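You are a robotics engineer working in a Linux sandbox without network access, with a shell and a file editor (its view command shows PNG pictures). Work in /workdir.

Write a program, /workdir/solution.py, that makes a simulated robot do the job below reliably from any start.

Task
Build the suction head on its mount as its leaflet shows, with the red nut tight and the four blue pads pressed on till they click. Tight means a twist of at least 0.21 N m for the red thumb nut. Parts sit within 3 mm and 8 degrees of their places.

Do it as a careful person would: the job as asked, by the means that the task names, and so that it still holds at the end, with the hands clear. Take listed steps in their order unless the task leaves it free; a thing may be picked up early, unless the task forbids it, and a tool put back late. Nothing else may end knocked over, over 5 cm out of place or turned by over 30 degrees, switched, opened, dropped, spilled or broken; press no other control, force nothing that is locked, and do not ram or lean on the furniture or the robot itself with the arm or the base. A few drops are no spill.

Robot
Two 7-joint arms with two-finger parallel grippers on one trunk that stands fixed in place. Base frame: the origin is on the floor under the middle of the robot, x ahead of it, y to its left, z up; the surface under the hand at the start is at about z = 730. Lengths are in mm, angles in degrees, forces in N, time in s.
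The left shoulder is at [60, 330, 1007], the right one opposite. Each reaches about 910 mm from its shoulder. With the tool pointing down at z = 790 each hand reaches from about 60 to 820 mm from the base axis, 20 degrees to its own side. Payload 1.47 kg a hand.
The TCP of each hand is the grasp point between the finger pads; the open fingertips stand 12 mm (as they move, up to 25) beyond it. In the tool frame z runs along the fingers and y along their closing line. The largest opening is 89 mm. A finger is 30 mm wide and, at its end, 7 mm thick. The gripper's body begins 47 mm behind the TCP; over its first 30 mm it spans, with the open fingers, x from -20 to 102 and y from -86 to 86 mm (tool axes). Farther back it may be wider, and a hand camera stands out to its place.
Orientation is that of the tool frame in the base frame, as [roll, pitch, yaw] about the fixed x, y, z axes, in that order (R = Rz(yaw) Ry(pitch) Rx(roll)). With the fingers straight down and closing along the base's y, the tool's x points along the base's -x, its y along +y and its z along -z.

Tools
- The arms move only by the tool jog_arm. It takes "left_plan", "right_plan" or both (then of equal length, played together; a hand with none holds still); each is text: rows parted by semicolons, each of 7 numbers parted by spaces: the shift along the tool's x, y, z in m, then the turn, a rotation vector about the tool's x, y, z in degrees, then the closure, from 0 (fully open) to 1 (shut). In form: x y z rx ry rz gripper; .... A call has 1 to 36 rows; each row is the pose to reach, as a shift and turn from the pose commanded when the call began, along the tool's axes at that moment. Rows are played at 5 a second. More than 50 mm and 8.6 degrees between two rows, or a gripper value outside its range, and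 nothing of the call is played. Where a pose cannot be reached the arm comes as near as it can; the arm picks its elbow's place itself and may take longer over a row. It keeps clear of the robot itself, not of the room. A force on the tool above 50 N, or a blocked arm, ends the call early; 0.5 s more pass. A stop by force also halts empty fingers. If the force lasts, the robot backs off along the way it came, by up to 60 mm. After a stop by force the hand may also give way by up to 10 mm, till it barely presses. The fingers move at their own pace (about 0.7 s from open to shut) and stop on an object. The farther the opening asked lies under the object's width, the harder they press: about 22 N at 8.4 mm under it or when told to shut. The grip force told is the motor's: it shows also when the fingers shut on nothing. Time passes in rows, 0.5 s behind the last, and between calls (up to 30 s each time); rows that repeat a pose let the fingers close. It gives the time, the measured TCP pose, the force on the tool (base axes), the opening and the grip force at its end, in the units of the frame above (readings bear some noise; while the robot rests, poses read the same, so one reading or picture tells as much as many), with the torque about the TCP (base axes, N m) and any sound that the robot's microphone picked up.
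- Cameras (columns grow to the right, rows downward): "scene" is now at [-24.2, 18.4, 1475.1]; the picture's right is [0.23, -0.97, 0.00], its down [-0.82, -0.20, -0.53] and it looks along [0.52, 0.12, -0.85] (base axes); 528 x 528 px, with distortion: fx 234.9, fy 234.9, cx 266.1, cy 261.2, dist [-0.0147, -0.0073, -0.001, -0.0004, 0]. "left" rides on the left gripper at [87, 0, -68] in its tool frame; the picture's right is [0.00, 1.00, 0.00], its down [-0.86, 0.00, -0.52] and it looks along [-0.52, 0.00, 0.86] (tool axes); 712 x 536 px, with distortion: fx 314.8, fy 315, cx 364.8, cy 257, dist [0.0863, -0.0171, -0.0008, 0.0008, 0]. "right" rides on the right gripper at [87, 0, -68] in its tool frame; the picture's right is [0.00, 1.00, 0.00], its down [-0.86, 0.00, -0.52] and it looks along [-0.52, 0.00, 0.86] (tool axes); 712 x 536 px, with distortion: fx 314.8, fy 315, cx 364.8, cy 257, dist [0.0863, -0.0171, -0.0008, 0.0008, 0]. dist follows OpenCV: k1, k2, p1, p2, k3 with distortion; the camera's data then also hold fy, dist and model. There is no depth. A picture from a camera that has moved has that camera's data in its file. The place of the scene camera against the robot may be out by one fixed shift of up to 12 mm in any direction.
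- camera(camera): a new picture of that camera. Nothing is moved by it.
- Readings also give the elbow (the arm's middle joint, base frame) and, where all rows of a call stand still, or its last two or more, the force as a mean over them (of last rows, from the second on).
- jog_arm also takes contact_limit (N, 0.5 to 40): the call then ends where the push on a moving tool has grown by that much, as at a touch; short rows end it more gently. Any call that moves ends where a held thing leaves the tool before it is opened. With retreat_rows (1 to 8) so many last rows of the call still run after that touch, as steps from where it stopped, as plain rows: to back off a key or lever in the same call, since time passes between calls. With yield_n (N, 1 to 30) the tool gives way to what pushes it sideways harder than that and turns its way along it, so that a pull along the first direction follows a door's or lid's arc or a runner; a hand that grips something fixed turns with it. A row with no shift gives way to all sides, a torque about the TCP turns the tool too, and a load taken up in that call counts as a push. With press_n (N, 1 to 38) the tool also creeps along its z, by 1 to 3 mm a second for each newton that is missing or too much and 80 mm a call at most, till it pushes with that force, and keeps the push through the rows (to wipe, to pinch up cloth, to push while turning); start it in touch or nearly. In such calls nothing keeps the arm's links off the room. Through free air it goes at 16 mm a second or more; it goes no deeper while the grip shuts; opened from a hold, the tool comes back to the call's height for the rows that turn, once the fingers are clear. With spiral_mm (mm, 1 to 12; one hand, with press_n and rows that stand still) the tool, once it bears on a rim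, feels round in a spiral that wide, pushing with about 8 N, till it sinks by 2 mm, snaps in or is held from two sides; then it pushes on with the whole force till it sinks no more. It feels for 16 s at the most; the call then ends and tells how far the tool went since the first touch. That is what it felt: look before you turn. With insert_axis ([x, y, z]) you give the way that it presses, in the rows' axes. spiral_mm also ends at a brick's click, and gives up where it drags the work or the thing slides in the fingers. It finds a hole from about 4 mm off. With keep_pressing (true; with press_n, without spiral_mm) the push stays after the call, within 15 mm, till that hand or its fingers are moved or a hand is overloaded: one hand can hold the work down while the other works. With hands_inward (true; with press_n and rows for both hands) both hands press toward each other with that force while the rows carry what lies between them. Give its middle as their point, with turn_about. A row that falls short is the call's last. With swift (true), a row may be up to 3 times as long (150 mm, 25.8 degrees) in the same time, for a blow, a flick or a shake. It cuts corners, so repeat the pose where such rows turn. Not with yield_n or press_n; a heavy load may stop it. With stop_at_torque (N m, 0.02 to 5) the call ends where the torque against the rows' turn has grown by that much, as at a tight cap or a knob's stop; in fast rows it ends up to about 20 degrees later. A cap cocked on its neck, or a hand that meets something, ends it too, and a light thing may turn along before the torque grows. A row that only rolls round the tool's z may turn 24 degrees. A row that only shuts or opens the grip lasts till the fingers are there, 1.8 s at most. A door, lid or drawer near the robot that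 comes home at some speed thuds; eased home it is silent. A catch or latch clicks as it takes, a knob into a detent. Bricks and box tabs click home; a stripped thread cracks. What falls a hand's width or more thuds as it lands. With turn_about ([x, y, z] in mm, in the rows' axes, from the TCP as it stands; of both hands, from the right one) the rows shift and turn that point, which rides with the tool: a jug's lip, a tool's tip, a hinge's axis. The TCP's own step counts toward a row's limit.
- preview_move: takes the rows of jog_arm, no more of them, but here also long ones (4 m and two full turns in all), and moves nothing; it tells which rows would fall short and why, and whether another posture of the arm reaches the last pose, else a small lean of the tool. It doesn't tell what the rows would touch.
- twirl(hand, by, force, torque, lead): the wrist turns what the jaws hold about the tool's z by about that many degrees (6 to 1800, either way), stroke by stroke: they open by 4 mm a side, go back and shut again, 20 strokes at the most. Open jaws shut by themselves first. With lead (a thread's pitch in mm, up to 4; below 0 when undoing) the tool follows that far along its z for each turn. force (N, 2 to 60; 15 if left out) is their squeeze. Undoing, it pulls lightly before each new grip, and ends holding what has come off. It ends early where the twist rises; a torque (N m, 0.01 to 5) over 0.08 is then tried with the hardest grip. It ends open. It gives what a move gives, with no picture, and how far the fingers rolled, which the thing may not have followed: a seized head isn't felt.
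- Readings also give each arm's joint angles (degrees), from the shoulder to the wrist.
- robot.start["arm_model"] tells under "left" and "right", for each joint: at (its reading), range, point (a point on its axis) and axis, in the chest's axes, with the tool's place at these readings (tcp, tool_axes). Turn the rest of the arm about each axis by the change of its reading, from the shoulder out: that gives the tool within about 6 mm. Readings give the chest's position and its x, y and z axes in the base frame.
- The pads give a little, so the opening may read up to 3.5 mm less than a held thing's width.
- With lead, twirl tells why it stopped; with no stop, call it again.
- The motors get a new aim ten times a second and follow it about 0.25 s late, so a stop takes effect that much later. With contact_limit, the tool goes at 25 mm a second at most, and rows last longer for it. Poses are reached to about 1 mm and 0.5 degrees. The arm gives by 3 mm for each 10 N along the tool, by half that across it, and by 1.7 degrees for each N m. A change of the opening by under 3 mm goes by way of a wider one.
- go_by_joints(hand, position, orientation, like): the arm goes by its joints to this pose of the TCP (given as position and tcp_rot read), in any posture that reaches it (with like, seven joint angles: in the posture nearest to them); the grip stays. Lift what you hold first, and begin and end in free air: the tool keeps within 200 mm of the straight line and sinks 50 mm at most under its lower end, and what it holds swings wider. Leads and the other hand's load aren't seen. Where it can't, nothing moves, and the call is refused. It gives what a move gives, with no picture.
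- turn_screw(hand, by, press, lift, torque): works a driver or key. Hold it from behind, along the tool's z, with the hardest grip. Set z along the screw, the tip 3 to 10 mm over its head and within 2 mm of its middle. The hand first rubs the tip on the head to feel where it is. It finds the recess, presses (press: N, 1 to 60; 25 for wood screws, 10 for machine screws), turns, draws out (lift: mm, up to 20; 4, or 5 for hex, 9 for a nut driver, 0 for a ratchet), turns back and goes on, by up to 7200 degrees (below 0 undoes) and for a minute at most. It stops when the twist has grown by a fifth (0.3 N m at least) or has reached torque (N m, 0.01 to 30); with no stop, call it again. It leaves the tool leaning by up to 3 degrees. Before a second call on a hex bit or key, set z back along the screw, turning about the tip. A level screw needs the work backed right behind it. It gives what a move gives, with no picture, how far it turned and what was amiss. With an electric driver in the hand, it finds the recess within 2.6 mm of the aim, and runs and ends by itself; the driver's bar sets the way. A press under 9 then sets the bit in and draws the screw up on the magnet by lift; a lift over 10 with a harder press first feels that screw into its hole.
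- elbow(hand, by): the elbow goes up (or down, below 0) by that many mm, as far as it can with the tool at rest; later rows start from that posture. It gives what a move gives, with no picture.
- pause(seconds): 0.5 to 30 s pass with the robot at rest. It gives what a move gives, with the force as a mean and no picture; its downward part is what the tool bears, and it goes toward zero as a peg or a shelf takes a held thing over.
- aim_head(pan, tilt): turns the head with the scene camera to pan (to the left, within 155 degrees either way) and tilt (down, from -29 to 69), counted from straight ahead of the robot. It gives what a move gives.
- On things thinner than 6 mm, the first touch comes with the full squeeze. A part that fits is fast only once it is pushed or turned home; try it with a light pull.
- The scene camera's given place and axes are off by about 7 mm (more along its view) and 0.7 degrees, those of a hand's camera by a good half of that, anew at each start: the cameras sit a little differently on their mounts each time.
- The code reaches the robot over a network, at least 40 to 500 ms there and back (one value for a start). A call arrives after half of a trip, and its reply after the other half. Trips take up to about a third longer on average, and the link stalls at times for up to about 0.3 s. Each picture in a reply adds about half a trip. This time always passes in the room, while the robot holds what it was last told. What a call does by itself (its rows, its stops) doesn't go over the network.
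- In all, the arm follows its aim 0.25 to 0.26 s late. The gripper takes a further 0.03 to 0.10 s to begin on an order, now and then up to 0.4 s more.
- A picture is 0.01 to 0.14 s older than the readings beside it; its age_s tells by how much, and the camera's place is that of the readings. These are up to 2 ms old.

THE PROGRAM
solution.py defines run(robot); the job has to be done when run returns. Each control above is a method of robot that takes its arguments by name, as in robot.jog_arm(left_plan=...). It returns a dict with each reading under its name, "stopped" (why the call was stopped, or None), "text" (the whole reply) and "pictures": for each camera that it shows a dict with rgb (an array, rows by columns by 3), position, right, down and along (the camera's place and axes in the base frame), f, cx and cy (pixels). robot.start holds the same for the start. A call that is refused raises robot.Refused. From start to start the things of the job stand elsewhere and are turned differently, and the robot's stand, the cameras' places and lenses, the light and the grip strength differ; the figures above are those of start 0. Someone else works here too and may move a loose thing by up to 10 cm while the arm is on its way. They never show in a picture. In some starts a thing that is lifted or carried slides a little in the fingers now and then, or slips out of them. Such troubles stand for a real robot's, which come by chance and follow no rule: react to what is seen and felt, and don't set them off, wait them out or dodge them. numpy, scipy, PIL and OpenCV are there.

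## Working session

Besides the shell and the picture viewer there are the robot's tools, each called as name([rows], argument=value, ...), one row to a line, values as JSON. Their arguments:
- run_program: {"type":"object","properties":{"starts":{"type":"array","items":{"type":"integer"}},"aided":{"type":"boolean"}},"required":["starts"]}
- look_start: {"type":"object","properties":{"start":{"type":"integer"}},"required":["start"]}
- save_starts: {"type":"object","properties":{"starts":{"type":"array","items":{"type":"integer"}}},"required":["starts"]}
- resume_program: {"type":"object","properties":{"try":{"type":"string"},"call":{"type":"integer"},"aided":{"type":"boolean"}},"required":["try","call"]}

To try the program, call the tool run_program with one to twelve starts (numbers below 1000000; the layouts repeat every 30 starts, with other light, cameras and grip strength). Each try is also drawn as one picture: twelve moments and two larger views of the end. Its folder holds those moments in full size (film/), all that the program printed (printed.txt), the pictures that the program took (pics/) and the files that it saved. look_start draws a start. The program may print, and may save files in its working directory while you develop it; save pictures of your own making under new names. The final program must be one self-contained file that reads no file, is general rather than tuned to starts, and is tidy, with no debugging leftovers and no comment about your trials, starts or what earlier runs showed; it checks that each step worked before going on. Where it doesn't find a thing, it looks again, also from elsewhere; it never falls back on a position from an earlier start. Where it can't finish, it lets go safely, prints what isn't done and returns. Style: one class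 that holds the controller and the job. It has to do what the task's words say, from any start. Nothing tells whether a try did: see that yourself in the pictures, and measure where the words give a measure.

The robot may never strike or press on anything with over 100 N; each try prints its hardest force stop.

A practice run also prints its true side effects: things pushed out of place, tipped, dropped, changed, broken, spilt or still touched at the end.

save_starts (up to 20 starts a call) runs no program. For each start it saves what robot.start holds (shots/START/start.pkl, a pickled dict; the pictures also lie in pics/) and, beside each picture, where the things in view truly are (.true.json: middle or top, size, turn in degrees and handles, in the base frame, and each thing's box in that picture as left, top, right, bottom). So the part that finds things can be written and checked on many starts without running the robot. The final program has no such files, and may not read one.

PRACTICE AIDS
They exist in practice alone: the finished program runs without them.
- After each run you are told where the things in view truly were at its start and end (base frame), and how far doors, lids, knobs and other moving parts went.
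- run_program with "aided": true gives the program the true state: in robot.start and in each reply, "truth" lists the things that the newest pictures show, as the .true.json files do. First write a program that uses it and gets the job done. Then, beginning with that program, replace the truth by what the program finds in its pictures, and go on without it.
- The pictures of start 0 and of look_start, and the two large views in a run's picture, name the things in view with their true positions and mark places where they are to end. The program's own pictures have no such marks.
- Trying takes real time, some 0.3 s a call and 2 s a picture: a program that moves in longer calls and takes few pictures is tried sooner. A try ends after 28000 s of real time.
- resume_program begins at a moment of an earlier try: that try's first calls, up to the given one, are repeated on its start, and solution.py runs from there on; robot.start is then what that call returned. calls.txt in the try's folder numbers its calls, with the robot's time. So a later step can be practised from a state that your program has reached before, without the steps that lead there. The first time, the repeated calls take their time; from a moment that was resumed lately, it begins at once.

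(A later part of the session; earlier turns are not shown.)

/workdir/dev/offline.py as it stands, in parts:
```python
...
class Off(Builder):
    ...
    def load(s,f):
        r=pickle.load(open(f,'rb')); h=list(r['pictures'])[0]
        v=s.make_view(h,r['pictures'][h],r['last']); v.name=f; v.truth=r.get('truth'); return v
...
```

run_program(starts=[300,304,309,312,316,321,324,328], aided=true)

```text
start 300: the program ran to its end; ended at 928 s after 404 calls; force stops 0; side effects: none; picture: runs/031_start300/film.png
truly, at the start (base frame, mm): black coupling middle [557.0, 247.0, 773.0], turned -83.0 degrees; orange seal middle [322.0, 311.0, 748.0], turned -94.0 degrees; orange seal middle [317.0, 221.0, 748.0], turned -94.0 degrees; white filter middle [430.0, 331.0, 745.0], turned 166.0 degrees; green filter sleeve middle [587.0, 113.0, 745.0], turned -97.0 degrees; silver cross middle [531.0, -53.0, 741.0], turned 167.0 degrees; red thumb nut middle [414.0, 182.0, 737.0], turned 38.0 degrees; blue suction pad middle [565.0, 345.0, 743.0], turned 147.0 degrees; blue suction pad middle [419.0, 63.0, 743.0], turned -109.0 degrees; blue suction pad middle [403.0, 241.0, 743.0], turned -126.0 degrees; blue suction pad middle [276.0, 42.0, 743.0], turned 165.0 degrees; pad board middle [360.0, -7.0, 737.0], turned -90.0 degrees; yellow limit sensor middle [350.0, -250.0, 743.0], turned -84.0 degrees; white scale bar middle [430.0, -292.0, 737.0], turned -88.0 degrees; seal board middle [319.0, 266.0, 741.0], turned -94.0 degrees; suction head leaflet middle [755.0, 80.0, 863.0], turned -87.0 degrees
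truly, at the end (base frame, mm): black coupling middle [495.0, 128.0, 785.0], turned -88.0 degrees; orange seal middle [495.0, 128.0, 799.0], turned -122.0 degrees; orange seal middle [496.0, 127.0, 764.0], turned -93.0 degrees; green filter sleeve middle [495.0, 128.0, 782.0], turned -65.0 degrees; silver cross middle [495.0, 128.0, 813.0], turned -179.0 degrees; red thumb nut middle [495.0, 128.0, 821.0], turned -1.0 degrees; blue suction pad middle [441.0, 127.0, 827.0], turned 117.0 degrees; blue suction pad middle [494.0, 182.0, 827.0], turned -158.0 degrees; blue suction pad middle [549.0, 129.0, 827.0], turned 21.0 degrees; blue suction pad middle [496.0, 74.0, 827.0], turned 165.0 degrees; dock sign middle [335.0, 540.0, 757.0], turned -90.0 degrees; black thumb nut middle [410.0, 502.0, 737.0], turned 90.0 degrees; black holder ring middle [488.0, 497.0, 740.0], turned 90.0 degrees; black thumb nut middle [410.0, 577.0, 737.0], turned 90.0 degrees; sign foot middle [335.0, 540.0, 739.0], turned -90.0 degrees; slide rail middle [373.0, -576.0, 737.0], turned -89.0 degrees
## t115 step0 Setback: TEST dropped coupling at [ 55. 107. 160.]
## t231 step2 Setback: TEST dropped filter at [-25.  77. 161.]
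## t464 step6 Setback: TEST dropped nut at [-25.  17. 160.]
## t728 step7 Setback: TEST dropped pad at [-48.  61. 160.]
## t928 step11 The suction head is built.

start 304: the program ran to its end; ended at 1766 s after 685 calls; force stops 0; side effects: sh sleeve on the floor; picture: runs/031_start304/film.png
truly, at the start (base frame, mm): black coupling middle [656.0, 235.0, 773.0], turned -95.0 degrees; orange seal middle [418.0, 307.0, 748.0], turned -94.0 degrees; orange seal middle [412.0, 217.0, 748.0], turned -94.0 degrees; white filter middle [695.0, 59.0, 745.0], turned 78.0 degrees; green filter sleeve middle [406.0, 114.0, 745.0], turned 56.0 degrees; silver cross middle [568.0, -70.0, 741.0], turned -92.0 degrees; red thumb nut middle [539.0, 188.0, 737.0], turned 30.0 degrees; blue suction pad middle [637.0, -173.0, 743.0], turned -5.0 degrees; blue suction pad middle [673.0, 133.0, 743.0], turned -121.0 degrees; blue suction pad middle [395.0, 2.0, 743.0], turned -21.0 degrees; blue suction pad middle [356.0, -55.0, 743.0], turned -81.0 degrees; pad board middle [460.0, -57.0, 737.0], turned -90.0 degrees; dock sign middle [435.0, 490.0, 757.0], turned -90.0 degrees; black thumb nut middle [510.0, 452.0, 737.0], turned 90.0 degrees; sign foot middle [435.0, 490.0, 739.0], turned -90.0 degrees; black holder ring middle [588.0, 447.0, 740.0], turned 90.0 degrees
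truly, at the end (base frame, mm): black coupling middle [595.0, 78.0, 785.0], turned -90.0 degrees; orange seal middle [418.0, 307.0, 748.0], turned -94.0 degrees; orange seal middle [594.0, 77.0, 764.0], turned -34.0 degrees; white filter middle [594.0, 79.0, 782.0], turned 77.0 degrees; silver cross middle [568.0, -70.0, 741.0], turned -92.0 degrees; red thumb nut middle [539.0, 188.0, 737.0], turned 30.0 degrees; blue suction pad middle [637.0, -173.0, 743.0], turned -5.0 degrees; blue suction pad middle [673.0, 133.0, 743.0], turned -121.0 degrees; blue suction pad middle [395.0, 2.0, 743.0], turned -21.0 degrees; blue suction pad middle [356.0, -55.0, 743.0], turned -81.0 degrees; dock sign middle [435.0, 490.0, 757.0], turned -90.0 degrees; sign foot middle [435.0, 490.0, 739.0], turned -90.0 degrees; black grip middle [445.0, -447.0, 743.0], turned 90.0 degrees; black thumb nut middle [510.0, 527.0, 737.0], turned 90.0 degrees; black thumb nut middle [510.0, 452.0, 737.0], turned 90.0 degrees; blue limit sensor middle [450.0, -374.0, 743.0], turned -96.0 degrees
## t261 step3 Setback: TEST dropped sleeve at [-48.   9. 160.]
## t366 step3 Setback: no sleeve was found
## t486 step3 Setback: no sleeve was found
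## t601 step3 Setback: no sleeve was found
## t711 step3 Setback: no sleeve was found
## t824 step3 Setback: no sleeve was found
## t939 step3 Setback: no sleeve was found
## t1057 step3 Setback: no sleeve was found
## t1170 step3 Setback: no sleeve was found
## t1280 step3 Setback: no sleeve was found
## t1394 step3 Setback: no sleeve was found
## t1511 step3 Setback: no sleeve was found
## t1630 step3 Setback: no sleeve was found
## t1744 step3 Setback: no sleeve was found
## t1766 step3 Not done: sleeve, seal, cross, nut, pad, pad, pad, pad

start 309: the program ran to its end; ended at 1877 s after 860 calls; force stops 0; side effects: none; picture: runs/031_start309/film.png
truly, at the start (base frame, mm): black coupling middle [559.0, 137.0, 773.0], turned -81.0 degrees; orange seal middle [479.0, 242.0, 748.0], turned -94.0 degrees; orange seal middle [472.0, 152.0, 748.0], turned -94.0 degrees; white filter middle [588.0, 258.0, 745.0], turned -142.0 degrees; green filter sleeve middle [470.0, 57.0, 745.0], turned 20.0 degrees; silver cross middle [610.0, -161.0, 741.0], turned -103.0 degrees; red thumb nut middle [357.0, 196.0, 737.0], turned -143.0 degrees; blue suction pad middle [377.0, 118.0, 743.0], turned 110.0 degrees; blue suction pad middle [394.0, -55.0, 743.0], turned 45.0 degrees; blue suction pad middle [498.0, -20.0, 743.0], turned -103.0 degrees; blue suction pad middle [454.0, -167.0, 751.0], turned 31.0 degrees; pad board middle [439.0, -103.0, 737.0], turned -88.0 degrees; yellow limit sensor middle [450.0, -350.0, 743.0], turned -84.0 degrees; seal board middle [475.0, 197.0, 741.0], turned -94.0 degrees; dock sign middle [435.0, 440.0, 757.0], turned -90.0 degrees; black thumb nut middle [510.0, 402.0, 737.0], turned 90.0 degrees
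truly, at the end (base frame, mm): black coupling middle [595.0, 28.0, 785.0], turned 0.0 degrees; orange seal middle [595.0, 29.0, 764.0], turned -110.0 degrees; green filter sleeve middle [594.0, 29.0, 782.0], turned -172.0 degrees; silver cross middle [596.0, 29.0, 813.0], turned -90.0 degrees; blue suction pad middle [377.0, 118.0, 743.0], turned 110.0 degrees; blue suction pad middle [394.0, -55.0, 743.0], turned 45.0 degrees; blue suction pad middle [421.0, 63.0, 743.0], turned -123.0 degrees; blue suction pad middle [454.0, -167.0, 751.0], turned 31.0 degrees; dock sign middle [435.0, 440.0, 757.0], turned -90.0 degrees; black grip middle [445.0, -497.0, 743.0], turned 90.0 degrees; blue limit sensor middle [450.0, -424.0, 743.0], turned -96.0 degrees; sign foot middle [435.0, 440.0, 739.0], turned -90.0 degrees; black thumb nut middle [510.0, 477.0, 737.0], turned 90.0 degrees; yellow limit sensor middle [450.0, -350.0, 743.0], turned -84.0 degrees; black thumb nut middle [510.0, 402.0, 737.0], turned 90.0 degrees; white scale bar middle [530.0, -392.0, 737.0], turned -88.0 degrees
## t142 step0 Setback: TEST dropped coupling at [-28.  82. 159.]
## t376 step3 Setback: TEST dropped sleeve at [-43.   8. 160.]
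## t651 step6 Setback: TEST dropped nut at [-156.  111.  160.]
## t736 step6 Setback: no nut was found
## t830 step6 Setback: no nut was found
## t925 step6 Setback: no nut was found
## t1022 step6 Setback: no nut was found
## t1117 step6 Setback: no nut was found
## t1208 step6 Setback: no nut was found
## t1298 step6 Setback: no nut was found
## t1392 step6 Setback: no nut was found
## t1488 step6 Setback: no nut was found
## t1584 step6 Setback: no nut was found
## t1679 step6 Setback: no nut was found
## t1773 step6 Setback: no nut was found
## t1863 step6 Setback: no nut was found
## t1877 step6 Not done: nut, pad, pad, pad, pad

start 312: the program ran to its end; ended at 1977 s after 914 calls; force stops 0; side effects: none; picture: runs/031_start312/film.png
truly, at the start (base frame, mm): black coupling middle [554.0, 140.0, 773.0], turned 92.0 degrees; orange seal middle [383.0, 204.0, 748.0], turned -87.0 degrees; orange seal middle [387.0, 114.0, 748.0], turned -87.0 degrees; white filter middle [468.0, 168.0, 745.0], turned 58.0 degrees; green filter sleeve middle [364.0, 25.0, 745.0], turned -80.0 degrees; silver cross middle [574.0, -297.0, 741.0], turned 83.0 degrees; red thumb nut middle [543.0, 9.0, 737.0], turned 44.0 degrees; blue suction pad middle [302.0, -281.0, 743.0], turned 93.0 degrees; blue suction pad middle [510.0, -158.0, 743.0], turned -111.0 degrees; blue suction pad middle [587.0, -139.0, 743.0], turned -25.0 degrees; blue suction pad middle [441.0, -175.0, 743.0], turned -94.0 degrees; pad board middle [360.0, -157.0, 737.0], turned -90.0 degrees; seal board middle [385.0, 159.0, 741.0], turned -87.0 degrees; slide table middle [540.0, -447.0, 748.0], turned -93.0 degrees; white scale bar middle [430.0, -442.0, 737.0], turned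 -88.0 degrees; yellow limit sensor middle [350.0, -400.0, 743.0], turned -84.0 degrees
truly, at the end (base frame, mm): black coupling middle [495.0, -22.0, 785.0], turned -90.0 degrees; orange seal middle [496.0, -22.0, 799.0], turned -59.0 degrees; orange seal middle [494.0, -22.0, 764.0], turned -42.0 degrees; green filter sleeve middle [495.0, -23.0, 782.0], turned -99.0 degrees; silver cross middle [494.0, -33.0, 832.0], turned 78.0 degrees; red thumb nut middle [477.0, -225.0, 737.0], turned -10.0 degrees; blue suction pad middle [302.0, -281.0, 743.0], turned 93.0 degrees; blue suction pad middle [510.0, -158.0, 743.0], turned -111.0 degrees; blue suction pad middle [587.0, -139.0, 743.0], turned -25.0 degrees; blue suction pad middle [441.0, -175.0, 743.0], turned -94.0 degrees; blue limit sensor middle [350.0, -474.0, 743.0], turned -96.0 degrees; black grip middle [345.0, -547.0, 743.0], turned 90.0 degrees; white scale bar middle [430.0, -442.0, 737.0], turned -88.0 degrees; dock sign middle [335.0, 390.0, 757.0], turned -90.0 degrees; yellow limit sensor middle [350.0, -400.0, 743.0], turned -84.0 degrees; black holder ring middle [488.0, 427.0, 740.0], turned 90.0 degrees
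## t152 step0 Setback: TEST dropped coupling at [ 41. 111. 160.]
## t430 step3 Setback: the sleeve slipped out of the fingers
## t519 step4 Setback: TEST dropped seal at [-70. 141. 160.]
## t706 step5 Setback: the cross slipped out of the fingers
## t794 step5 Setback: no cross was found
## t886 step5 Setback: no cross was found
## t983 step5 Setback: no cross was found
## t1083 step5 Setback: no cross was found
## t1182 step5 Setback: no cross was found
## t1275 step5 Setback: no cross was found
## t1371 step5 Setback: no cross was found
## t1470 step5 Setback: no cross was found
## t1566 step5 Setback: no cross was found
## t1668 step5 Setback: no cross was found
## t1768 step5 Setback: no cross was found
## t1864 step5 Setback: no cross was found
## t1958 step5 Setback: no cross was found
## t1977 step5 Not done: cross, nut, pad, pad, pad, pad

start 316: the program ran to its end; ended at 1242 s after 566 calls; force stops 0; side effects: none; picture: runs/031_start316/film.png
truly, at the start (base frame, mm): black coupling middle [589.0, 186.0, 773.0], turned 109.0 degrees; orange seal middle [500.0, 288.0, 748.0], turned -90.0 degrees; orange seal middle [500.0, 198.0, 748.0], turned -90.0 degrees; white filter middle [447.0, 119.0, 745.0], turned -18.0 degrees; green filter sleeve middle [421.0, 303.0, 745.0], turned 69.0 degrees; silver cross middle [663.0, -40.0, 741.0], turned 158.0 degrees; red thumb nut middle [713.0, 270.0, 737.0], turned 66.0 degrees; blue suction pad middle [435.0, -13.0, 743.0], turned 124.0 degrees; blue suction pad middle [662.0, -189.0, 743.0], turned 120.0 degrees; blue suction pad middle [514.0, -207.0, 743.0], turned -51.0 degrees; blue suction pad middle [517.0, 119.0, 743.0], turned 137.0 degrees; pad board middle [510.0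, -57.0, 737.0], turned -90.0 degrees; seal board middle [500.0, 243.0, 741.0], turned -90.0 degrees; dock sign middle [485.0, 490.0, 757.0], turned -90.0 degrees; yellow limit sensor middle [500.0, -300.0, 743.0], turned -84.0 degrees; sign foot middle [485.0, 490.0, 739.0], turned -90.0 degrees
truly, at the end (base frame, mm): black coupling middle [645.0, 78.0, 785.0], turned 178.0 degrees; orange seal middle [646.0, 78.0, 764.0], turned -111.0 degrees; green filter sleeve middle [644.0, 78.0, 782.0], turned 38.0 degrees; silver cross middle [645.0, 78.0, 813.0], turned 178.0 degrees; red thumb nut middle [645.0, 78.0, 821.0], turned 35.0 degrees; blue suction pad middle [647.0, 132.0, 827.0], turned 108.0 degrees; blue suction pad middle [699.0, 76.0, 827.0], turned 176.0 degrees; blue suction pad middle [591.0, 79.0, 827.0], turned -81.0 degrees; blue suction pad middle [643.0, 24.0, 827.0], turned 53.0 degrees; dock sign middle [485.0, 490.0, 757.0], turned -90.0 degrees; sign foot middle [485.0, 490.0, 739.0], turned -90.0 degrees; black grip middle [495.0, -447.0, 743.0], turned 90.0 degrees; slide rail middle [467.0, -614.0, 737.0], turned -91.0 degrees; blue limit sensor middle [500.0, -374.0, 743.0], turned -96.0 degrees; black thumb nut middle [560.0, 527.0, 737.0], turned 90.0 degrees; black thumb nut middle [560.0, 452.0, 737.0], turned 90.0 degrees
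## t126 step0 Setback: TEST dropped coupling at [ -8.  12. 160.]
## t226 step0 Setback: the coupling slipped out of the fingers
## t318 step1 Setback: TEST dropped seal at [-83.  69. 161.]
## t398 step2 Setback: TEST dropped filter at [-42.   9. 160.]
## t508 step4 Setback: TEST dropped seal at [-133.  193.  160.]
## t553 step4 Setback: the seal cannot be put on as it is held
## t675 step6 Setback: TEST dropped nut at [  4.  72. 160.]
## t923 step7 Setback: TEST dropped pad at [-64.  20. 161.]
## t999 step8 Setback: TEST dropped pad at [ -54. -199.  160.]
## t1242 step11 The suction head is built.

start 321: the program ran to its end; ended at 1111 s after 509 calls; force stops 0; side effects: none; picture: runs/031_start321/film.png
truly, at the start (base frame, mm): black coupling middle [650.0, 75.0, 773.0], turned -101.0 degrees; orange seal middle [373.0, 205.0, 748.0], turned -89.0 degrees; orange seal middle [374.0, 115.0, 748.0], turned -89.0 degrees; white filter middle [569.0, 238.0, 745.0], turned -172.0 degrees; green filter sleeve middle [507.0, 62.0, 745.0], turned -153.0 degrees; silver cross middle [567.0, -233.0, 741.0], turned -78.0 degrees; red thumb nut middle [488.0, -73.0, 737.0], turned -141.0 degrees; blue suction pad middle [331.0, 45.0, 743.0], turned -92.0 degrees; blue suction pad middle [630.0, -68.0, 743.0], turned -163.0 degrees; blue suction pad middle [334.0, -229.0, 743.0], turned -62.0 degrees; blue suction pad middle [349.0, -119.0, 743.0], turned 15.0 degrees; pad board middle [410.0, -157.0, 737.0], turned -90.0 degrees; seal board middle [373.0, 160.0, 741.0], turned -89.0 degrees; black thumb nut middle [460.0, 352.0, 737.0], turned 90.0 degrees; dock sign middle [385.0, 390.0, 757.0], turned -90.0 degrees; black holder ring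 middle [538.0, 347.0, 740.0], turned 90.0 degrees
truly, at the end (base frame, mm): black coupling middle [545.0, -22.0, 785.0], turned -91.0 degrees; orange seal middle [545.0, -21.0, 764.0], turned -120.0 degrees; orange seal middle [545.0, -21.0, 799.0], turned -122.0 degrees; green filter sleeve middle [545.0, -21.0, 782.0], turned -159.0 degrees; silver cross middle [545.0, -22.0, 813.0], turned 2.0 degrees; red thumb nut middle [545.0, -22.0, 821.0], turned -117.0 degrees; blue suction pad middle [547.0, -76.0, 827.0], turned -74.0 degrees; blue suction pad middle [543.0, 32.0, 827.0], turned 77.0 degrees; blue suction pad middle [599.0, -20.0, 827.0], turned -46.0 degrees; blue suction pad middle [491.0, -24.0, 827.0], turned 33.0 degrees; blue limit sensor middle [400.0, -474.0, 743.0], turned -96.0 degrees; black grip middle [395.0, -547.0, 743.0], turned 90.0 degrees; dock sign middle [385.0, 390.0, 757.0], turned -90.0 degrees; black thumb nut middle [460.0, 427.0, 737.0], turned 90.0 degrees; yellow limit sensor middle [400.0, -400.0, 743.0], turned -84.0 degrees; white scale bar middle [480.0, -442.0, 737.0], turned -88.0 degrees
## t150 step1 Setback: TEST dropped seal at [-151.  121.  161.]
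## t275 step3 Setback: TEST dropped sleeve at [-36.  83. 161.]
## t460 step5 Setback: TEST dropped cross at [  8. -63. 160.]
## t554 step6 Setback: TEST dropped nut at [-33. -95. 161.]
## t866 step7 Setback: TEST dropped pad at [ 45. -25. 159.]
## t1111 step11 The suction head is built.

start 324: the program ran to its end; ended at 692 s after 207 calls; force stops 0; side effects: none; picture: runs/031_start324/film.png
truly, at the start (base frame, mm): black coupling middle [604.0, 141.0, 773.0], turned 102.0 degrees; orange seal middle [303.0, 270.0, 748.0], turned -78.0 degrees; orange seal middle [322.0, 182.0, 748.0], turned -78.0 degrees; white filter middle [518.0, 277.0, 745.0], turned -104.0 degrees; green filter sleeve middle [601.0, 41.0, 745.0], turned 136.0 degrees; silver cross middle [497.0, -153.0, 741.0], turned 73.0 degrees; red thumb nut middle [494.0, 346.0, 737.0], turned -81.0 degrees; blue suction pad middle [285.0, -85.0, 743.0], turned -65.0 degrees; blue suction pad middle [433.0, 150.0, 743.0], turned 20.0 degrees; blue suction pad middle [491.0, 155.0, 743.0], turned -71.0 degrees; blue suction pad middle [397.0, 55.0, 743.0], turned 167.0 degrees; black holder ring middle [488.0, 447.0, 740.0], turned 90.0 degrees; black thumb nut middle [410.0, 452.0, 737.0], turned 90.0 degrees; black holder ring middle [570.0, 447.0, 740.0], turned 90.0 degrees; black holder ring middle [488.0, 527.0, 740.0], turned 90.0 degrees; black thumb nut middle [410.0, 527.0, 737.0], turned 90.0 degrees
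truly, at the end (base frame, mm): black coupling middle [673.0, 184.0, 748.0], turned 46.0 degrees; orange seal middle [303.0, 270.0, 748.0], turned -78.0 degrees; orange seal middle [322.0, 182.0, 748.0], turned -78.0 degrees; white filter middle [518.0, 277.0, 745.0], turned -104.0 degrees; green filter sleeve middle [601.0, 41.0, 745.0], turned 136.0 degrees; silver cross middle [497.0, -153.0, 741.0], turned 73.0 degrees; red thumb nut middle [494.0, 346.0, 737.0], turned -81.0 degrees; blue suction pad middle [285.0, -85.0, 743.0], turned -65.0 degrees; blue suction pad middle [433.0, 150.0, 743.0], turned 20.0 degrees; blue suction pad middle [491.0, 155.0, 743.0], turned -71.0 degrees; blue suction pad middle [306.0, 98.0, 743.0], turned 161.0 degrees; dock sign middle [335.0, 490.0, 757.0], turned -90.0 degrees; black thumb nut middle [410.0, 527.0, 737.0], turned 90.0 degrees; black thumb nut middle [410.0, 452.0, 737.0], turned 90.0 degrees; black grip middle [345.0, -447.0, 743.0], turned 90.0 degrees; sign foot middle [335.0, 490.0, 739.0], turned -90.0 degrees
## t151 step0 Setback: TEST dropped coupling at [ 48.  27. 161.]
## t225 step0 Setback: the coupling cannot be gripped where it is
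## t242 step0 Setback: the coupling cannot be gripped where it is
## t278 step0 Setback: the coupling cannot be gripped where it is
## t313 step0 Setback: the coupling cannot be gripped where it is
## t346 step0 Setback: the coupling cannot be gripped where it is
## t380 step0 Setback: the coupling cannot be gripped where it is
## t415 step0 Setback: the coupling cannot be gripped where it is
## t451 step0 Setback: the coupling cannot be gripped where it is
## t535 step0 Setback: the coupling cannot be gripped where it is
## t564 step0 Setback: the coupling cannot be gripped where it is
## t595 step0 Setback: the coupling cannot be gripped where it is
## t628 step0 Setback: the coupling cannot be gripped where it is
## t661 step0 Setback: the coupling cannot be gripped where it is
## t692 step0 Not done: coupling, seal, filter, sleeve, seal, cross, nut, pad, pad, pad, pad

start 328: the program ran to its end; ended at 1767 s after 829 calls; force stops 0; side effects: sh nut on the floor; picture: runs/031_start328/film.png
truly, at the start (base frame, mm): black coupling middle [268.0, -43.0, 773.0], turned -20.0 degrees; orange seal middle [326.0, 158.0, 748.0], turned -96.0 degrees; orange seal middle [317.0, 68.0, 748.0], turned -96.0 degrees; white filter middle [552.0, -157.0, 745.0], turned 48.0 degrees; green filter sleeve middle [545.0, 43.0, 745.0], turned -18.0 degrees; silver cross middle [520.0, -300.0, 741.0], turned -112.0 degrees; red thumb nut middle [411.0, -49.0, 737.0], turned 170.0 degrees; blue suction pad middle [307.0, -272.0, 743.0], turned 133.0 degrees; blue suction pad middle [289.0, -206.0, 743.0], turned -143.0 degrees; blue suction pad middle [383.0, -273.0, 751.0], turned -104.0 degrees; blue suction pad middle [279.0, -145.0, 743.0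], turned -50.0 degrees; seal board middle [321.0, 113.0, 741.0], turned -96.0 degrees; black holder ring middle [488.0, 297.0, 740.0], turned 90.0 degrees; black thumb nut middle [410.0, 302.0, 737.0], turned 90.0 degrees; black holder ring middle [570.0, 297.0, 740.0], turned 90.0 degrees; pad board middle [378.0, -200.0, 737.0], turned -95.0 degrees
truly, at the end (base frame, mm): black coupling middle [495.0, -71.0, 785.0], turned 0.0 degrees; orange seal middle [496.0, -71.0, 799.0], turned -124.0 degrees; orange seal middle [495.0, -71.0, 764.0], turned -34.0 degrees; green filter sleeve middle [495.0, -72.0, 782.0], turned -33.0 degrees; silver cross middle [495.0, -71.0, 813.0], turned -92.0 degrees; red thumb nut middle [-447.0, 510.0, 16.0], turned 153.0 degrees; blue suction pad middle [307.0, -272.0, 743.0], turned 133.0 degrees; blue suction pad middle [289.0, -206.0, 743.0], turned -143.0 degrees; blue suction pad middle [383.0, -273.0, 751.0], turned -104.0 degrees; blue suction pad middle [279.0, -145.0, 743.0], turned -50.0 degrees; blue limit sensor middle [350.0, -524.0, 743.0], turned -96.0 degrees; yellow limit sensor middle [350.0, -450.0, 743.0], turned -84.0 degrees; white scale bar middle [430.0, -492.0, 737.0], turned -88.0 degrees; dock beam middle [360.0, 602.0, 747.0], turned -90.0 degrees; black grip middle [345.0, -597.0, 743.0], turned 90.0 degrees; beam rest middle [360.0, 602.0, 736.0], turned -90.0 degrees
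## t127 step0 Setback: TEST dropped coupling at [-130.   17.  159.]
## t275 step2 Setback: TEST dropped filter at [ 27. -39. 160.]
## t496 step5 Setback: TEST dropped cross at [  3. -41. 159.]
## t588 step6 Setback: TEST dropped nut at [-60.  12. 159.]
## t671 step6 Setback: no nut was found
## t758 step6 Setback: no nut was found
## t848 step6 Setback: no nut was found
## t934 step6 Setback: no nut was found
## t1024 step6 Setback: no nut was found
## t1116 step6 Setback: no nut was found
## t1209 step6 Setback: no nut was found
## t1298 step6 Setback: no nut was found
## t1386 step6 Setback: no nut was found
## t1479 step6 Setback: no nut was found
## t1570 step6 Setback: no nut was found
## t1664 step6 Setback: no nut was found
## t1754 step6 Setback: no nut was found
## t1767 step6 Not done: nut, pad, pad, pad, pad
```

```bash
cd /workdir; grep -n -B12 -A6 'the cross slipped' runs/031_start312/log.txt | cut -c1-220; ls runs/031_start312/pics | sed -n 60,110p | tr '\n' ' '; echo; for f in runs/*/log.txt; do grep -B1 'slipped out' $f | grep -v '^--' | paste - - | sed "s|^|$(basename $(dirname $f)) |" | cut -c1-260; done | sed 's/err \[[^]]*\]//; s/F \[[^]]*\]//; s/stopped in row/row/; s/the held thing left.*##/##/' | cut -c1-190
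```

```text
468-   seen ['cross 574,-297,730 1.00', 'pad 509,-159,730 1.00', 'pad 441,-175,730 0.99', 'nut 476,-225,730 0.97']
469-CONFIRM True cross [ 573.88 -297.07  729.99] yaw 82.5 lean 0.0 s1.00 -> cross [ 573.85 -297.24  729.98] yaw 82.6 lean 0.0 s1.00 [([574.0, -297.0, 741.0], 83.0, 0)] 6
470-329 jog r t691.2 at [573.2, -297.7, 803.1] err [-0.6 -0.5  0.2] y38 t0 j7 -68.2 F [-0.6, -0.1, -0.1] w 78.9 lim6
471-330 jog r t694.1 at [574.3, -296.7, 755.9] err [0.5 0.5 0. ] y38 t0 j7 -71.1 F [-0.5, -0.4, 0.1] w 78.9 lim6
472-331 jog r t695.2 at [573.5, -297.1, 753.1] err [-0.3  0.1  0.2] y38 t0 j7 -71.3 F [0.2, 0.4, 0.6] w 78.9 lim6
473-332 jog r t696.7 at [573.7, -297.5, 753.2] err [ 0.2 -0.4  0.1] y38 t0 j7 -71.2 F [-0.5, 0.6, 0.7] w 60.8
474-333 jog r t698.3 at [573.2, -297.3, 802.6] err [-0.6 -0.1 -0.3] y38 t0 j7 -68.6 F [0.7, -0.5, -2.6] w 60.8
475-334 jog r t699.8 at [574.4, -296.2, 890.6] err [1.2 1.1 0.6] y38 t0 j7 -63.7 F [-0.5, 0.0, -2.4] w 60.8
476-335 jog r t703.5 at [495.6, -21.8, 889.5] err [ 0.7  0.1 -0.5] y45 t0 j7 -39.7 F [-0.2, 0.7, -2.3] w 60.8
477-336 camera right
478-HOLD cross [ 0.19 -0.   23.18] -> [-0.21  0.15 30.1 ] tilt 0.4 score 0.94 mid [495.71 -22.03 865.21] [([496.0, -22.0, 870.0], 90.0, 0)]
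479-337 jog r t706.4 at [494.8, -21.9, 865.1] err [-0.1 -0.2  1.3] y45 t0 j7 -41.6 F [0.0, 0.4, 2.2] w 0.2 lim6 stopped in row 7 (right hand): the held thing left the tool; the commanded pose is now the measured one
480:## t706 step5 Setback: the cross slipped out of the fingers
481-338 jog r t707.9 at [494.7, -21.9, 865.2] err [-0.1  0.   0.1] y45 t0 j7 -41.5 F [-0.2, -0.5, 0.3] w 8.2
482-339 jog r t709.1 at [495.3, -22.7, 889.3] err [ 0.6 -0.8 -0.7] y45 t0 j7 -40.1 F [0.0, 0.2, -0.3] w 8.2
483-340 jog r t710.2 at [494.3, -23.0, 931.0] err [-1.  -0.3  1. ] y45 t0 j7 -38.6 F [0.3, 0.1, -0.2] w 8.2
484-341 jog l t713.5 at [320.4, 174.9, 1009.9] err [ 0.4 -0.1 -0.2] y-0 t17 j7 39.0 F [0.0, -0.1, -1.0] w 88.7
485-341 jog r t713.5 at [320.5, -173.6, 1011.2] err [0.5 1.4 1.2] y0 t17 j7 -8.0 F [-0.1, 0.3, 0.1] w 88.9
486-342 camera left
104_left.png 115_left.json 115_left.png 117_left.json 117_left.png 125_left.json 125_left.png 136_left.json 136_left.png 138_left.json 138_left.png 148_left.json 148_left.png 158_left.json 158_left.png 167_left.json 167_left.png 180_left.json 180_left.png 182_left.json 182_left.png 191_left.json 191_left.png 200_left.json 200_left.png 202_left.json 202_left.png 211_left.json 211_left.png 222_left.json 222_left.png 225_left.json 225_left.png 235_left.json 235_left.png 236_right.json 236_right.png 238_left.json 238_left.png 240_right.json 240_right.png 242_left.json 242_left.png 243_right.json 243_right.png 247_right.json 247_right.png 256_right.json 256_right.png 268_right.json 268_right.png 
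017_start49 201 jog l t424.6 at [510.0, 141.9, 891.0]  y-20 t0 j7 12.7  w 0.0 row 5 (left hand): ## t425 step3 Setback: the sleeve slipped
017_start65 149 jog l t264.4 at [575.7, 233.5, 800.1]  y-15 t-1 j7 -36.4  w 12.3	## t264 step5 Setback: the pad slipped out of the fingers
022_start182 280 jog l t680.5 at [473.1, 65.3, 917.6]  y-29 t-0 j7 2.5  w 0.0 heard: thud row 11 (left hand): ## t680 step10 Setback: th
024_start220 53 jog l t128.7 at [546.5, -20.7, 891.4]  y-0 t0 j7 24.0  w 0.0 row 8 (left hand): ## t129 step0 Setback: the coupling slipped ou
024_start220 352 jog l t844.3 at [644.7, 16.4, 889.6]  y50 t-16 j7 62.1  w 0.0	## t844 step9 Setback: the pad slipped out of the fingers
024_start220 393 jog r t923.3 at [595.6, -157.9, 891.2]  y27 t-30 j7 -29.3  w 0.0 heard: thud	## t923 step9 Setback: the pad slipped out of the fingers
024_start226 194 jog r t367.1 at [661.9, -188.6, 816.6]  y10 t0 j7 -17.9  w 3.7	## t367 step5 Setback: the pad slipped out of the fingers
024_start238 41 jog r t95.7 at [267.8, -42.6, 890.3]  y49 t0 j7 -10.6  w 0.0	## t96 step0 Setback: the coupling slipped out of the fingers
025_start265 49 jog l t131.2 at [666.2, 182.9, 866.9]  y29 t0 j7 36.0  w 0.0	## t131 step0 Setback: the coupling slipped out of the fingers
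025_start265 160 jog r t366.5 at [677.3, -55.6, 811.8]  y20 t8 j7 -23.0  w 0.3 row 5 (right hand): ## t366 step3 Setback: the sleeve slipp
026_start271 459 jog r t1065.8 at [464.7, -132.1, 795.8]  y-0 t-29 j7 31.1  w 14.1	## t1066 step8 Setback: the pad slipped out of the fingers
026_start282 188 jog r t409.3 at [495.8, -26.5, 832.7]  y30 t0 j7 10.9  w 30.1 lim4 row 6 (right hand): the force on the tool changed by as much as was asked; the commanded pose now lies on 
028_start302 230 jog l t601.0 at [540.8, 102.9, 908.9]  y-30 t0 j7 21.7  w 0.0 heard: thud row 8 (left hand): ## t601 step8 Setback: t
028_start312 254 jog r t636.4 at [443.0, -175.3, 824.7]  y20 t0 j7 2.5  w 0.0 row 2 (right hand): ## t636 step9 Setback: the pad slippe
028_start312 278 jog l t685.9 at [485.0, -33.7, 919.3]  y-59 t-0 j7 -13.0  w 0.0 heard: thud row 15 (left hand): ## t686 step9 Setback:
028_start312 332 jog r t794.2 at [494.2, -45.3, 915.0]  y66 t0 j7 124.2  w 0.0 heard: thud row 9 (right hand): ## t794 step9 Setback: 
028_start314 219 jog l t592.6 at [572.1, 116.3, 915.2]  y-19 t-0 j7 2.9  w 0.0 heard: thud row 11 (left hand): ## t593 step8 Setback: th
028_start318 200 jog l t444.0 at [488.1, -61.4, 888.9]  y-50 t-0 j7 -8.9  w 0.1 heard: thud row 11 (left hand): ## t444 step6 Setback: t
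028_start322 263 jog r t697.7 at [627.0, -89.7, 890.2]  y58 t-0 j7 -115.4  w 0.0 row 3 (right hand): ## t698 step9 Setback: the pad
030_start312 183 jog r t378.2 at [603.1, -280.0, 821.2]  y35 t16 j7 -65.9  w 0.3 row 3 (right hand): ## t378 step5 Setback: the cross s
030_start323 237 jog r t626.7 at [532.4, 83.8, 889.9]  y100 t0 j7 -49.5  w 0.2	## t627 step7 Setback: the pad slipped out of the fingers
030_start323 320 jog l t780.8 at [540.8, 209.7, 888.8]  y-15 t60 j7 -17.4  w 0.1	## t781 step10 Setback: the pad slipped out of the fingers
030_start323 381 jog l t899.8 at [547.9, 152.8, 890.0]  y-36 t0 j7 0.8  w 0.0 heard: thud row 3 (left hand): ## t900 step10 Setback: t
030_start326 45 jog l t116.1 at [545.6, -22.5, 889.7]  y0 t0 j7 26.6  w 0.0 row 8 (left hand): ## t116 step0 Setback: the coupling slipped 
031_start312 197 jog l t430.1 at [364.0, 25.1, 890.3]  y-50 t0 j7 -4.1  w 46.6 heard: thud	## t430 step3 Setback: the sleeve slipped out of the fingers
031_start312 337 jog r t706.4 at [494.8, -21.9, 865.1]  y45 t0 j7 -41.6  w 0.2 lim6 row 7 (right hand): ## t706 step5 Setback: the cross sl
031_start316 98 jog l t226.1 at [629.2, 290.6, 889.3]  y39 t0 j7 35.7  w 0.0	## t226 step0 Setback: the coupling slipped out of the fingers
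```

View /workdir/runs/031_start312/film.png

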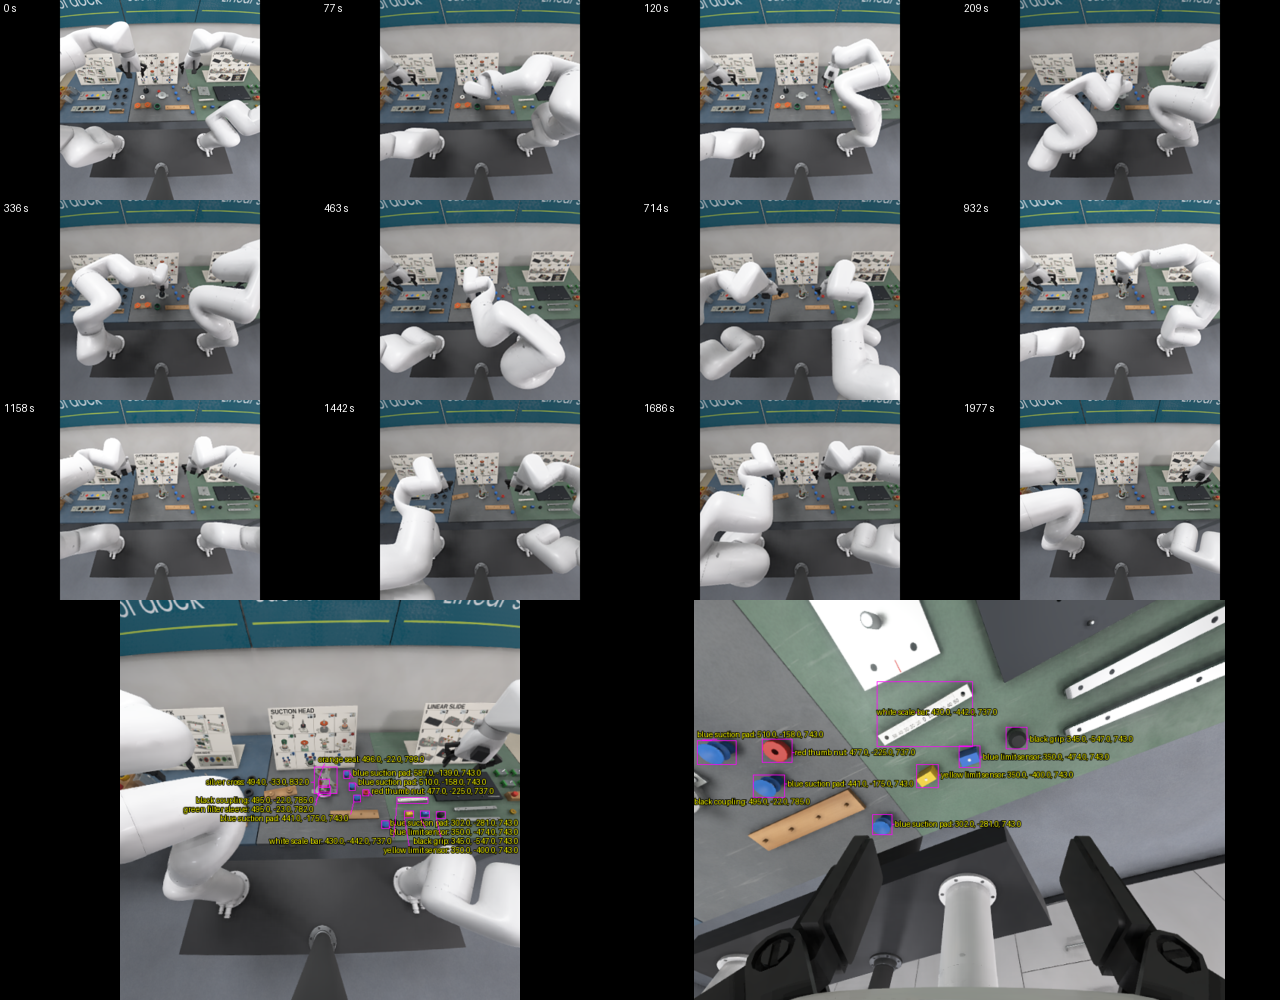

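```bash
cd /workdir; ls runs/031_start312/pics/*.png | xargs -n1 basename | awk -F_ '$1>325 && $1<375' | tr '\n' ' '; sed -n 486,540p runs/031_start312/log.txt | grep -v '^[0-9]* jog' | cut -c1-200; python3 - <<'E'
import cv2,glob,numpy as np,pickle
fs=sorted(glob.glob('/workdir/runs/031_start312/pics/*.png'),key=lambda p:int(p.split('/')[-1].split('_')[0]))
fs=[f for f in fs if 334<=int(f.split('/')[-1].split('_')[0])<=365]
print(fs)
ims=[cv2.imread(f) for f in [fs[0],fs[3],fs[4],fs[7] if len(fs)>7 else fs[-1]]]
cv2.imwrite('/tmp/a.png',np.vstack([np.hstack(ims[:2]),np.hstack(ims[2:])]))
v=pickle.load(open('/workdir/runs/031_start312/v345.pkl','rb'))
print([t for t in (v['truth']['things'] if isinstance(v['truth'],dict) else v['truth']) if 'cross' in t['name']])
E
```

```text
328_right.png 336_right.png 346_right.png 357_right.png 369_right.png 371_right.png 342 camera left
343 camera right
345 camera left
346 camera right
348 camera left
349 camera right
SURVEY mount [494.9  -21.92 729.88] yaw 90.0 lean 0.0 s0.98 (array([644.26, -23.37, 729.99]), np.float64(2.0), (np.float64(-180.0), np.float64(255.0))) 352
    pad [ 509.4  -158.74  730.  ] yaw 0.0 lean 0.0 s1.00 [([510.0, -158.0, 743.0], -111.0, 0)]
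    pad [ 301.27 -281.46  730.  ] yaw 0.0 lean 0.0 s1.00 [([302.0, -281.0, 743.0], 93.0, 0)]
    pad [ 441.17 -175.66  730.  ] yaw 0.0 lean 0.0 s1.00 [([441.0, -175.0, 743.0], -94.0, 0)]
    pad [ 587.05 -139.11  730.  ] yaw -0.0 lean 0.0 s0.99 [([587.0, -139.0, 743.0], -25.0, 0)]
    nut [ 476.73 -224.92  730.  ] yaw 0.0 lean 0.0 s0.96 [([477.0, -225.0, 737.0], -10.0, 0)]
352 camera right
354 camera right
356 camera right
INSPECT None cross [494.82 -22.   826.45] yaw 90.3 lean 0.0 s-0.11 want [494.9  -21.92 801.7 ] [([494.0, -33.0, 832.0], 78.0, 45)]
STEP 5 cross t 743.9
359 camera left
360 camera right
362 camera left
363 camera right
365 camera left
366 camera right
SURVEY mount [494.9  -21.92 729.88] yaw 90.0 lean 0.0 s0.98 (array([644.26, -23.37, 729.99]), np.float64(2.0), (np.float64(-180.0), np.float64(255.0))) 352
    pad [ 441.01 -175.42  730.  ] yaw 0.0 lean 0.0 s1.00 [([441.0, -175.0, 743.0], -94.0, 0)]
    pad [ 509.75 -158.76  730.  ] yaw -0.0 lean 0.0 s1.00 [([510.0, -158.0, 743.0], -111.0, 0)]
    pad [ 586.85 -138.84  730.  ] yaw -0.0 lean 0.0 s1.00 [([587.0, -139.0, 743.0], -25.0, 0)]
    pad [ 301.26 -281.27  730.  ] yaw -0.0 lean 0.0 s1.00 [([302.0, -281.0, 743.0], 93.0, 0)]
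    nut [ 476.79 -224.97  730.  ] yaw 0.0 lean 0.0 s0.94 [([477.0, -225.0, 737.0], -10.0, 0)]
368 camera left
369 camera right
371 camera left
372 camera right
374 camera left
['/workdir/runs/031_start312/pics/336_right.png', '/workdir/runs/031_start312/pics/346_right.png', '/workdir/runs/031_start312/pics/357_right.png']Traceback (most recent call last):
  File "<stdin>", line 5, in <module>
IndexError: list index out of range
```

View /tmp/a.png

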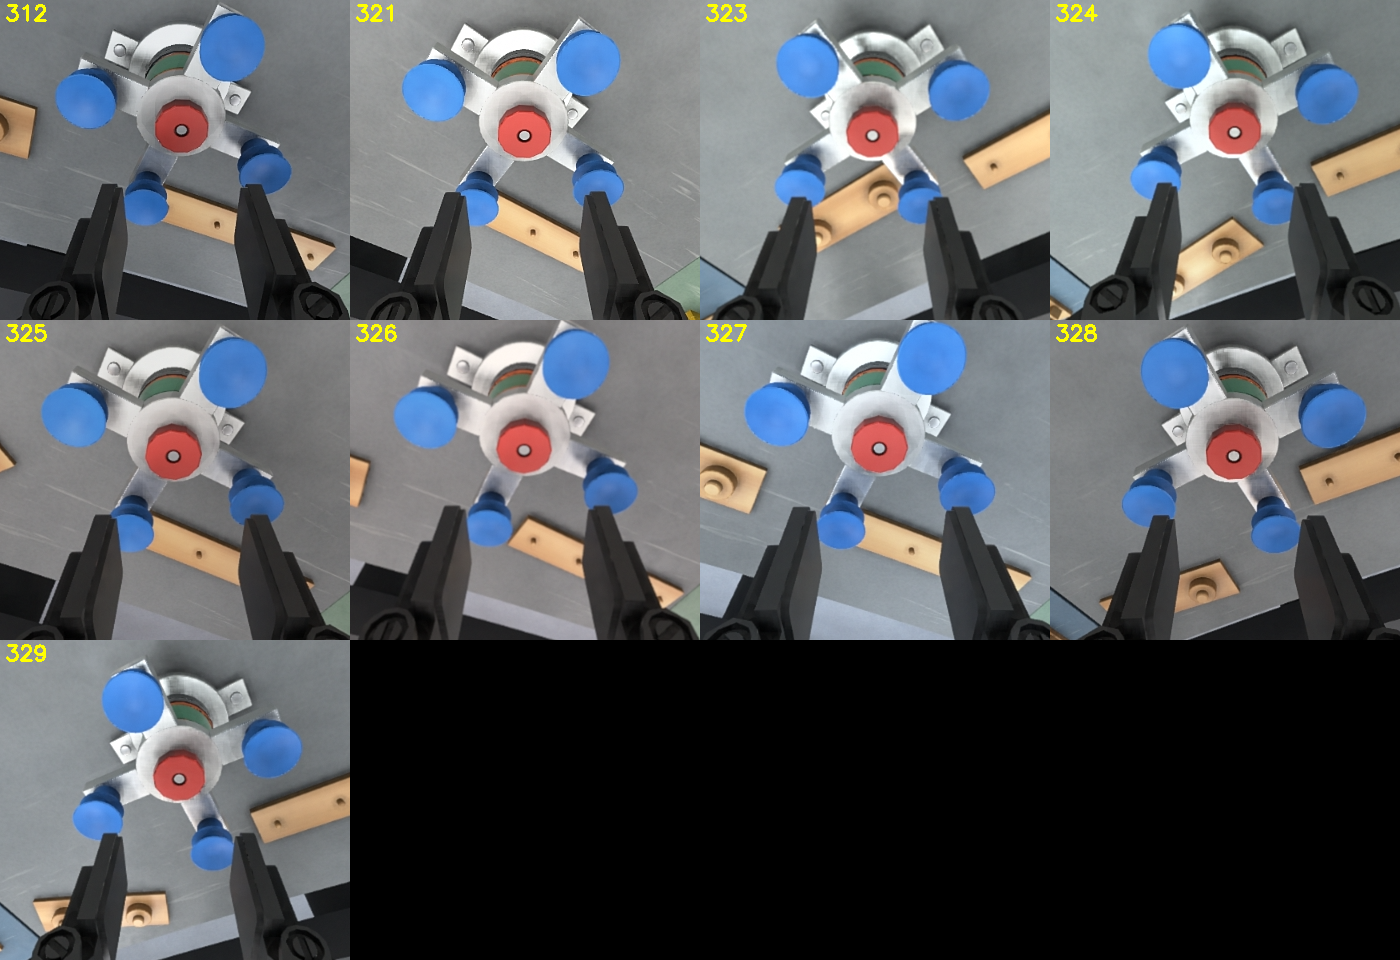

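```bash
cd /workdir/runs/031_start312/pics; python3 - <<'E'
import cv2,numpy as np
ims=[cv2.imread(f) for f in ['336_right.png','346_right.png','357_right.png','369_right.png']]
cv2.imwrite('/tmp/a.png',np.vstack([np.hstack(ims[:2]),np.hstack(ims[2:])]))
E
```

```text
(no output)
```

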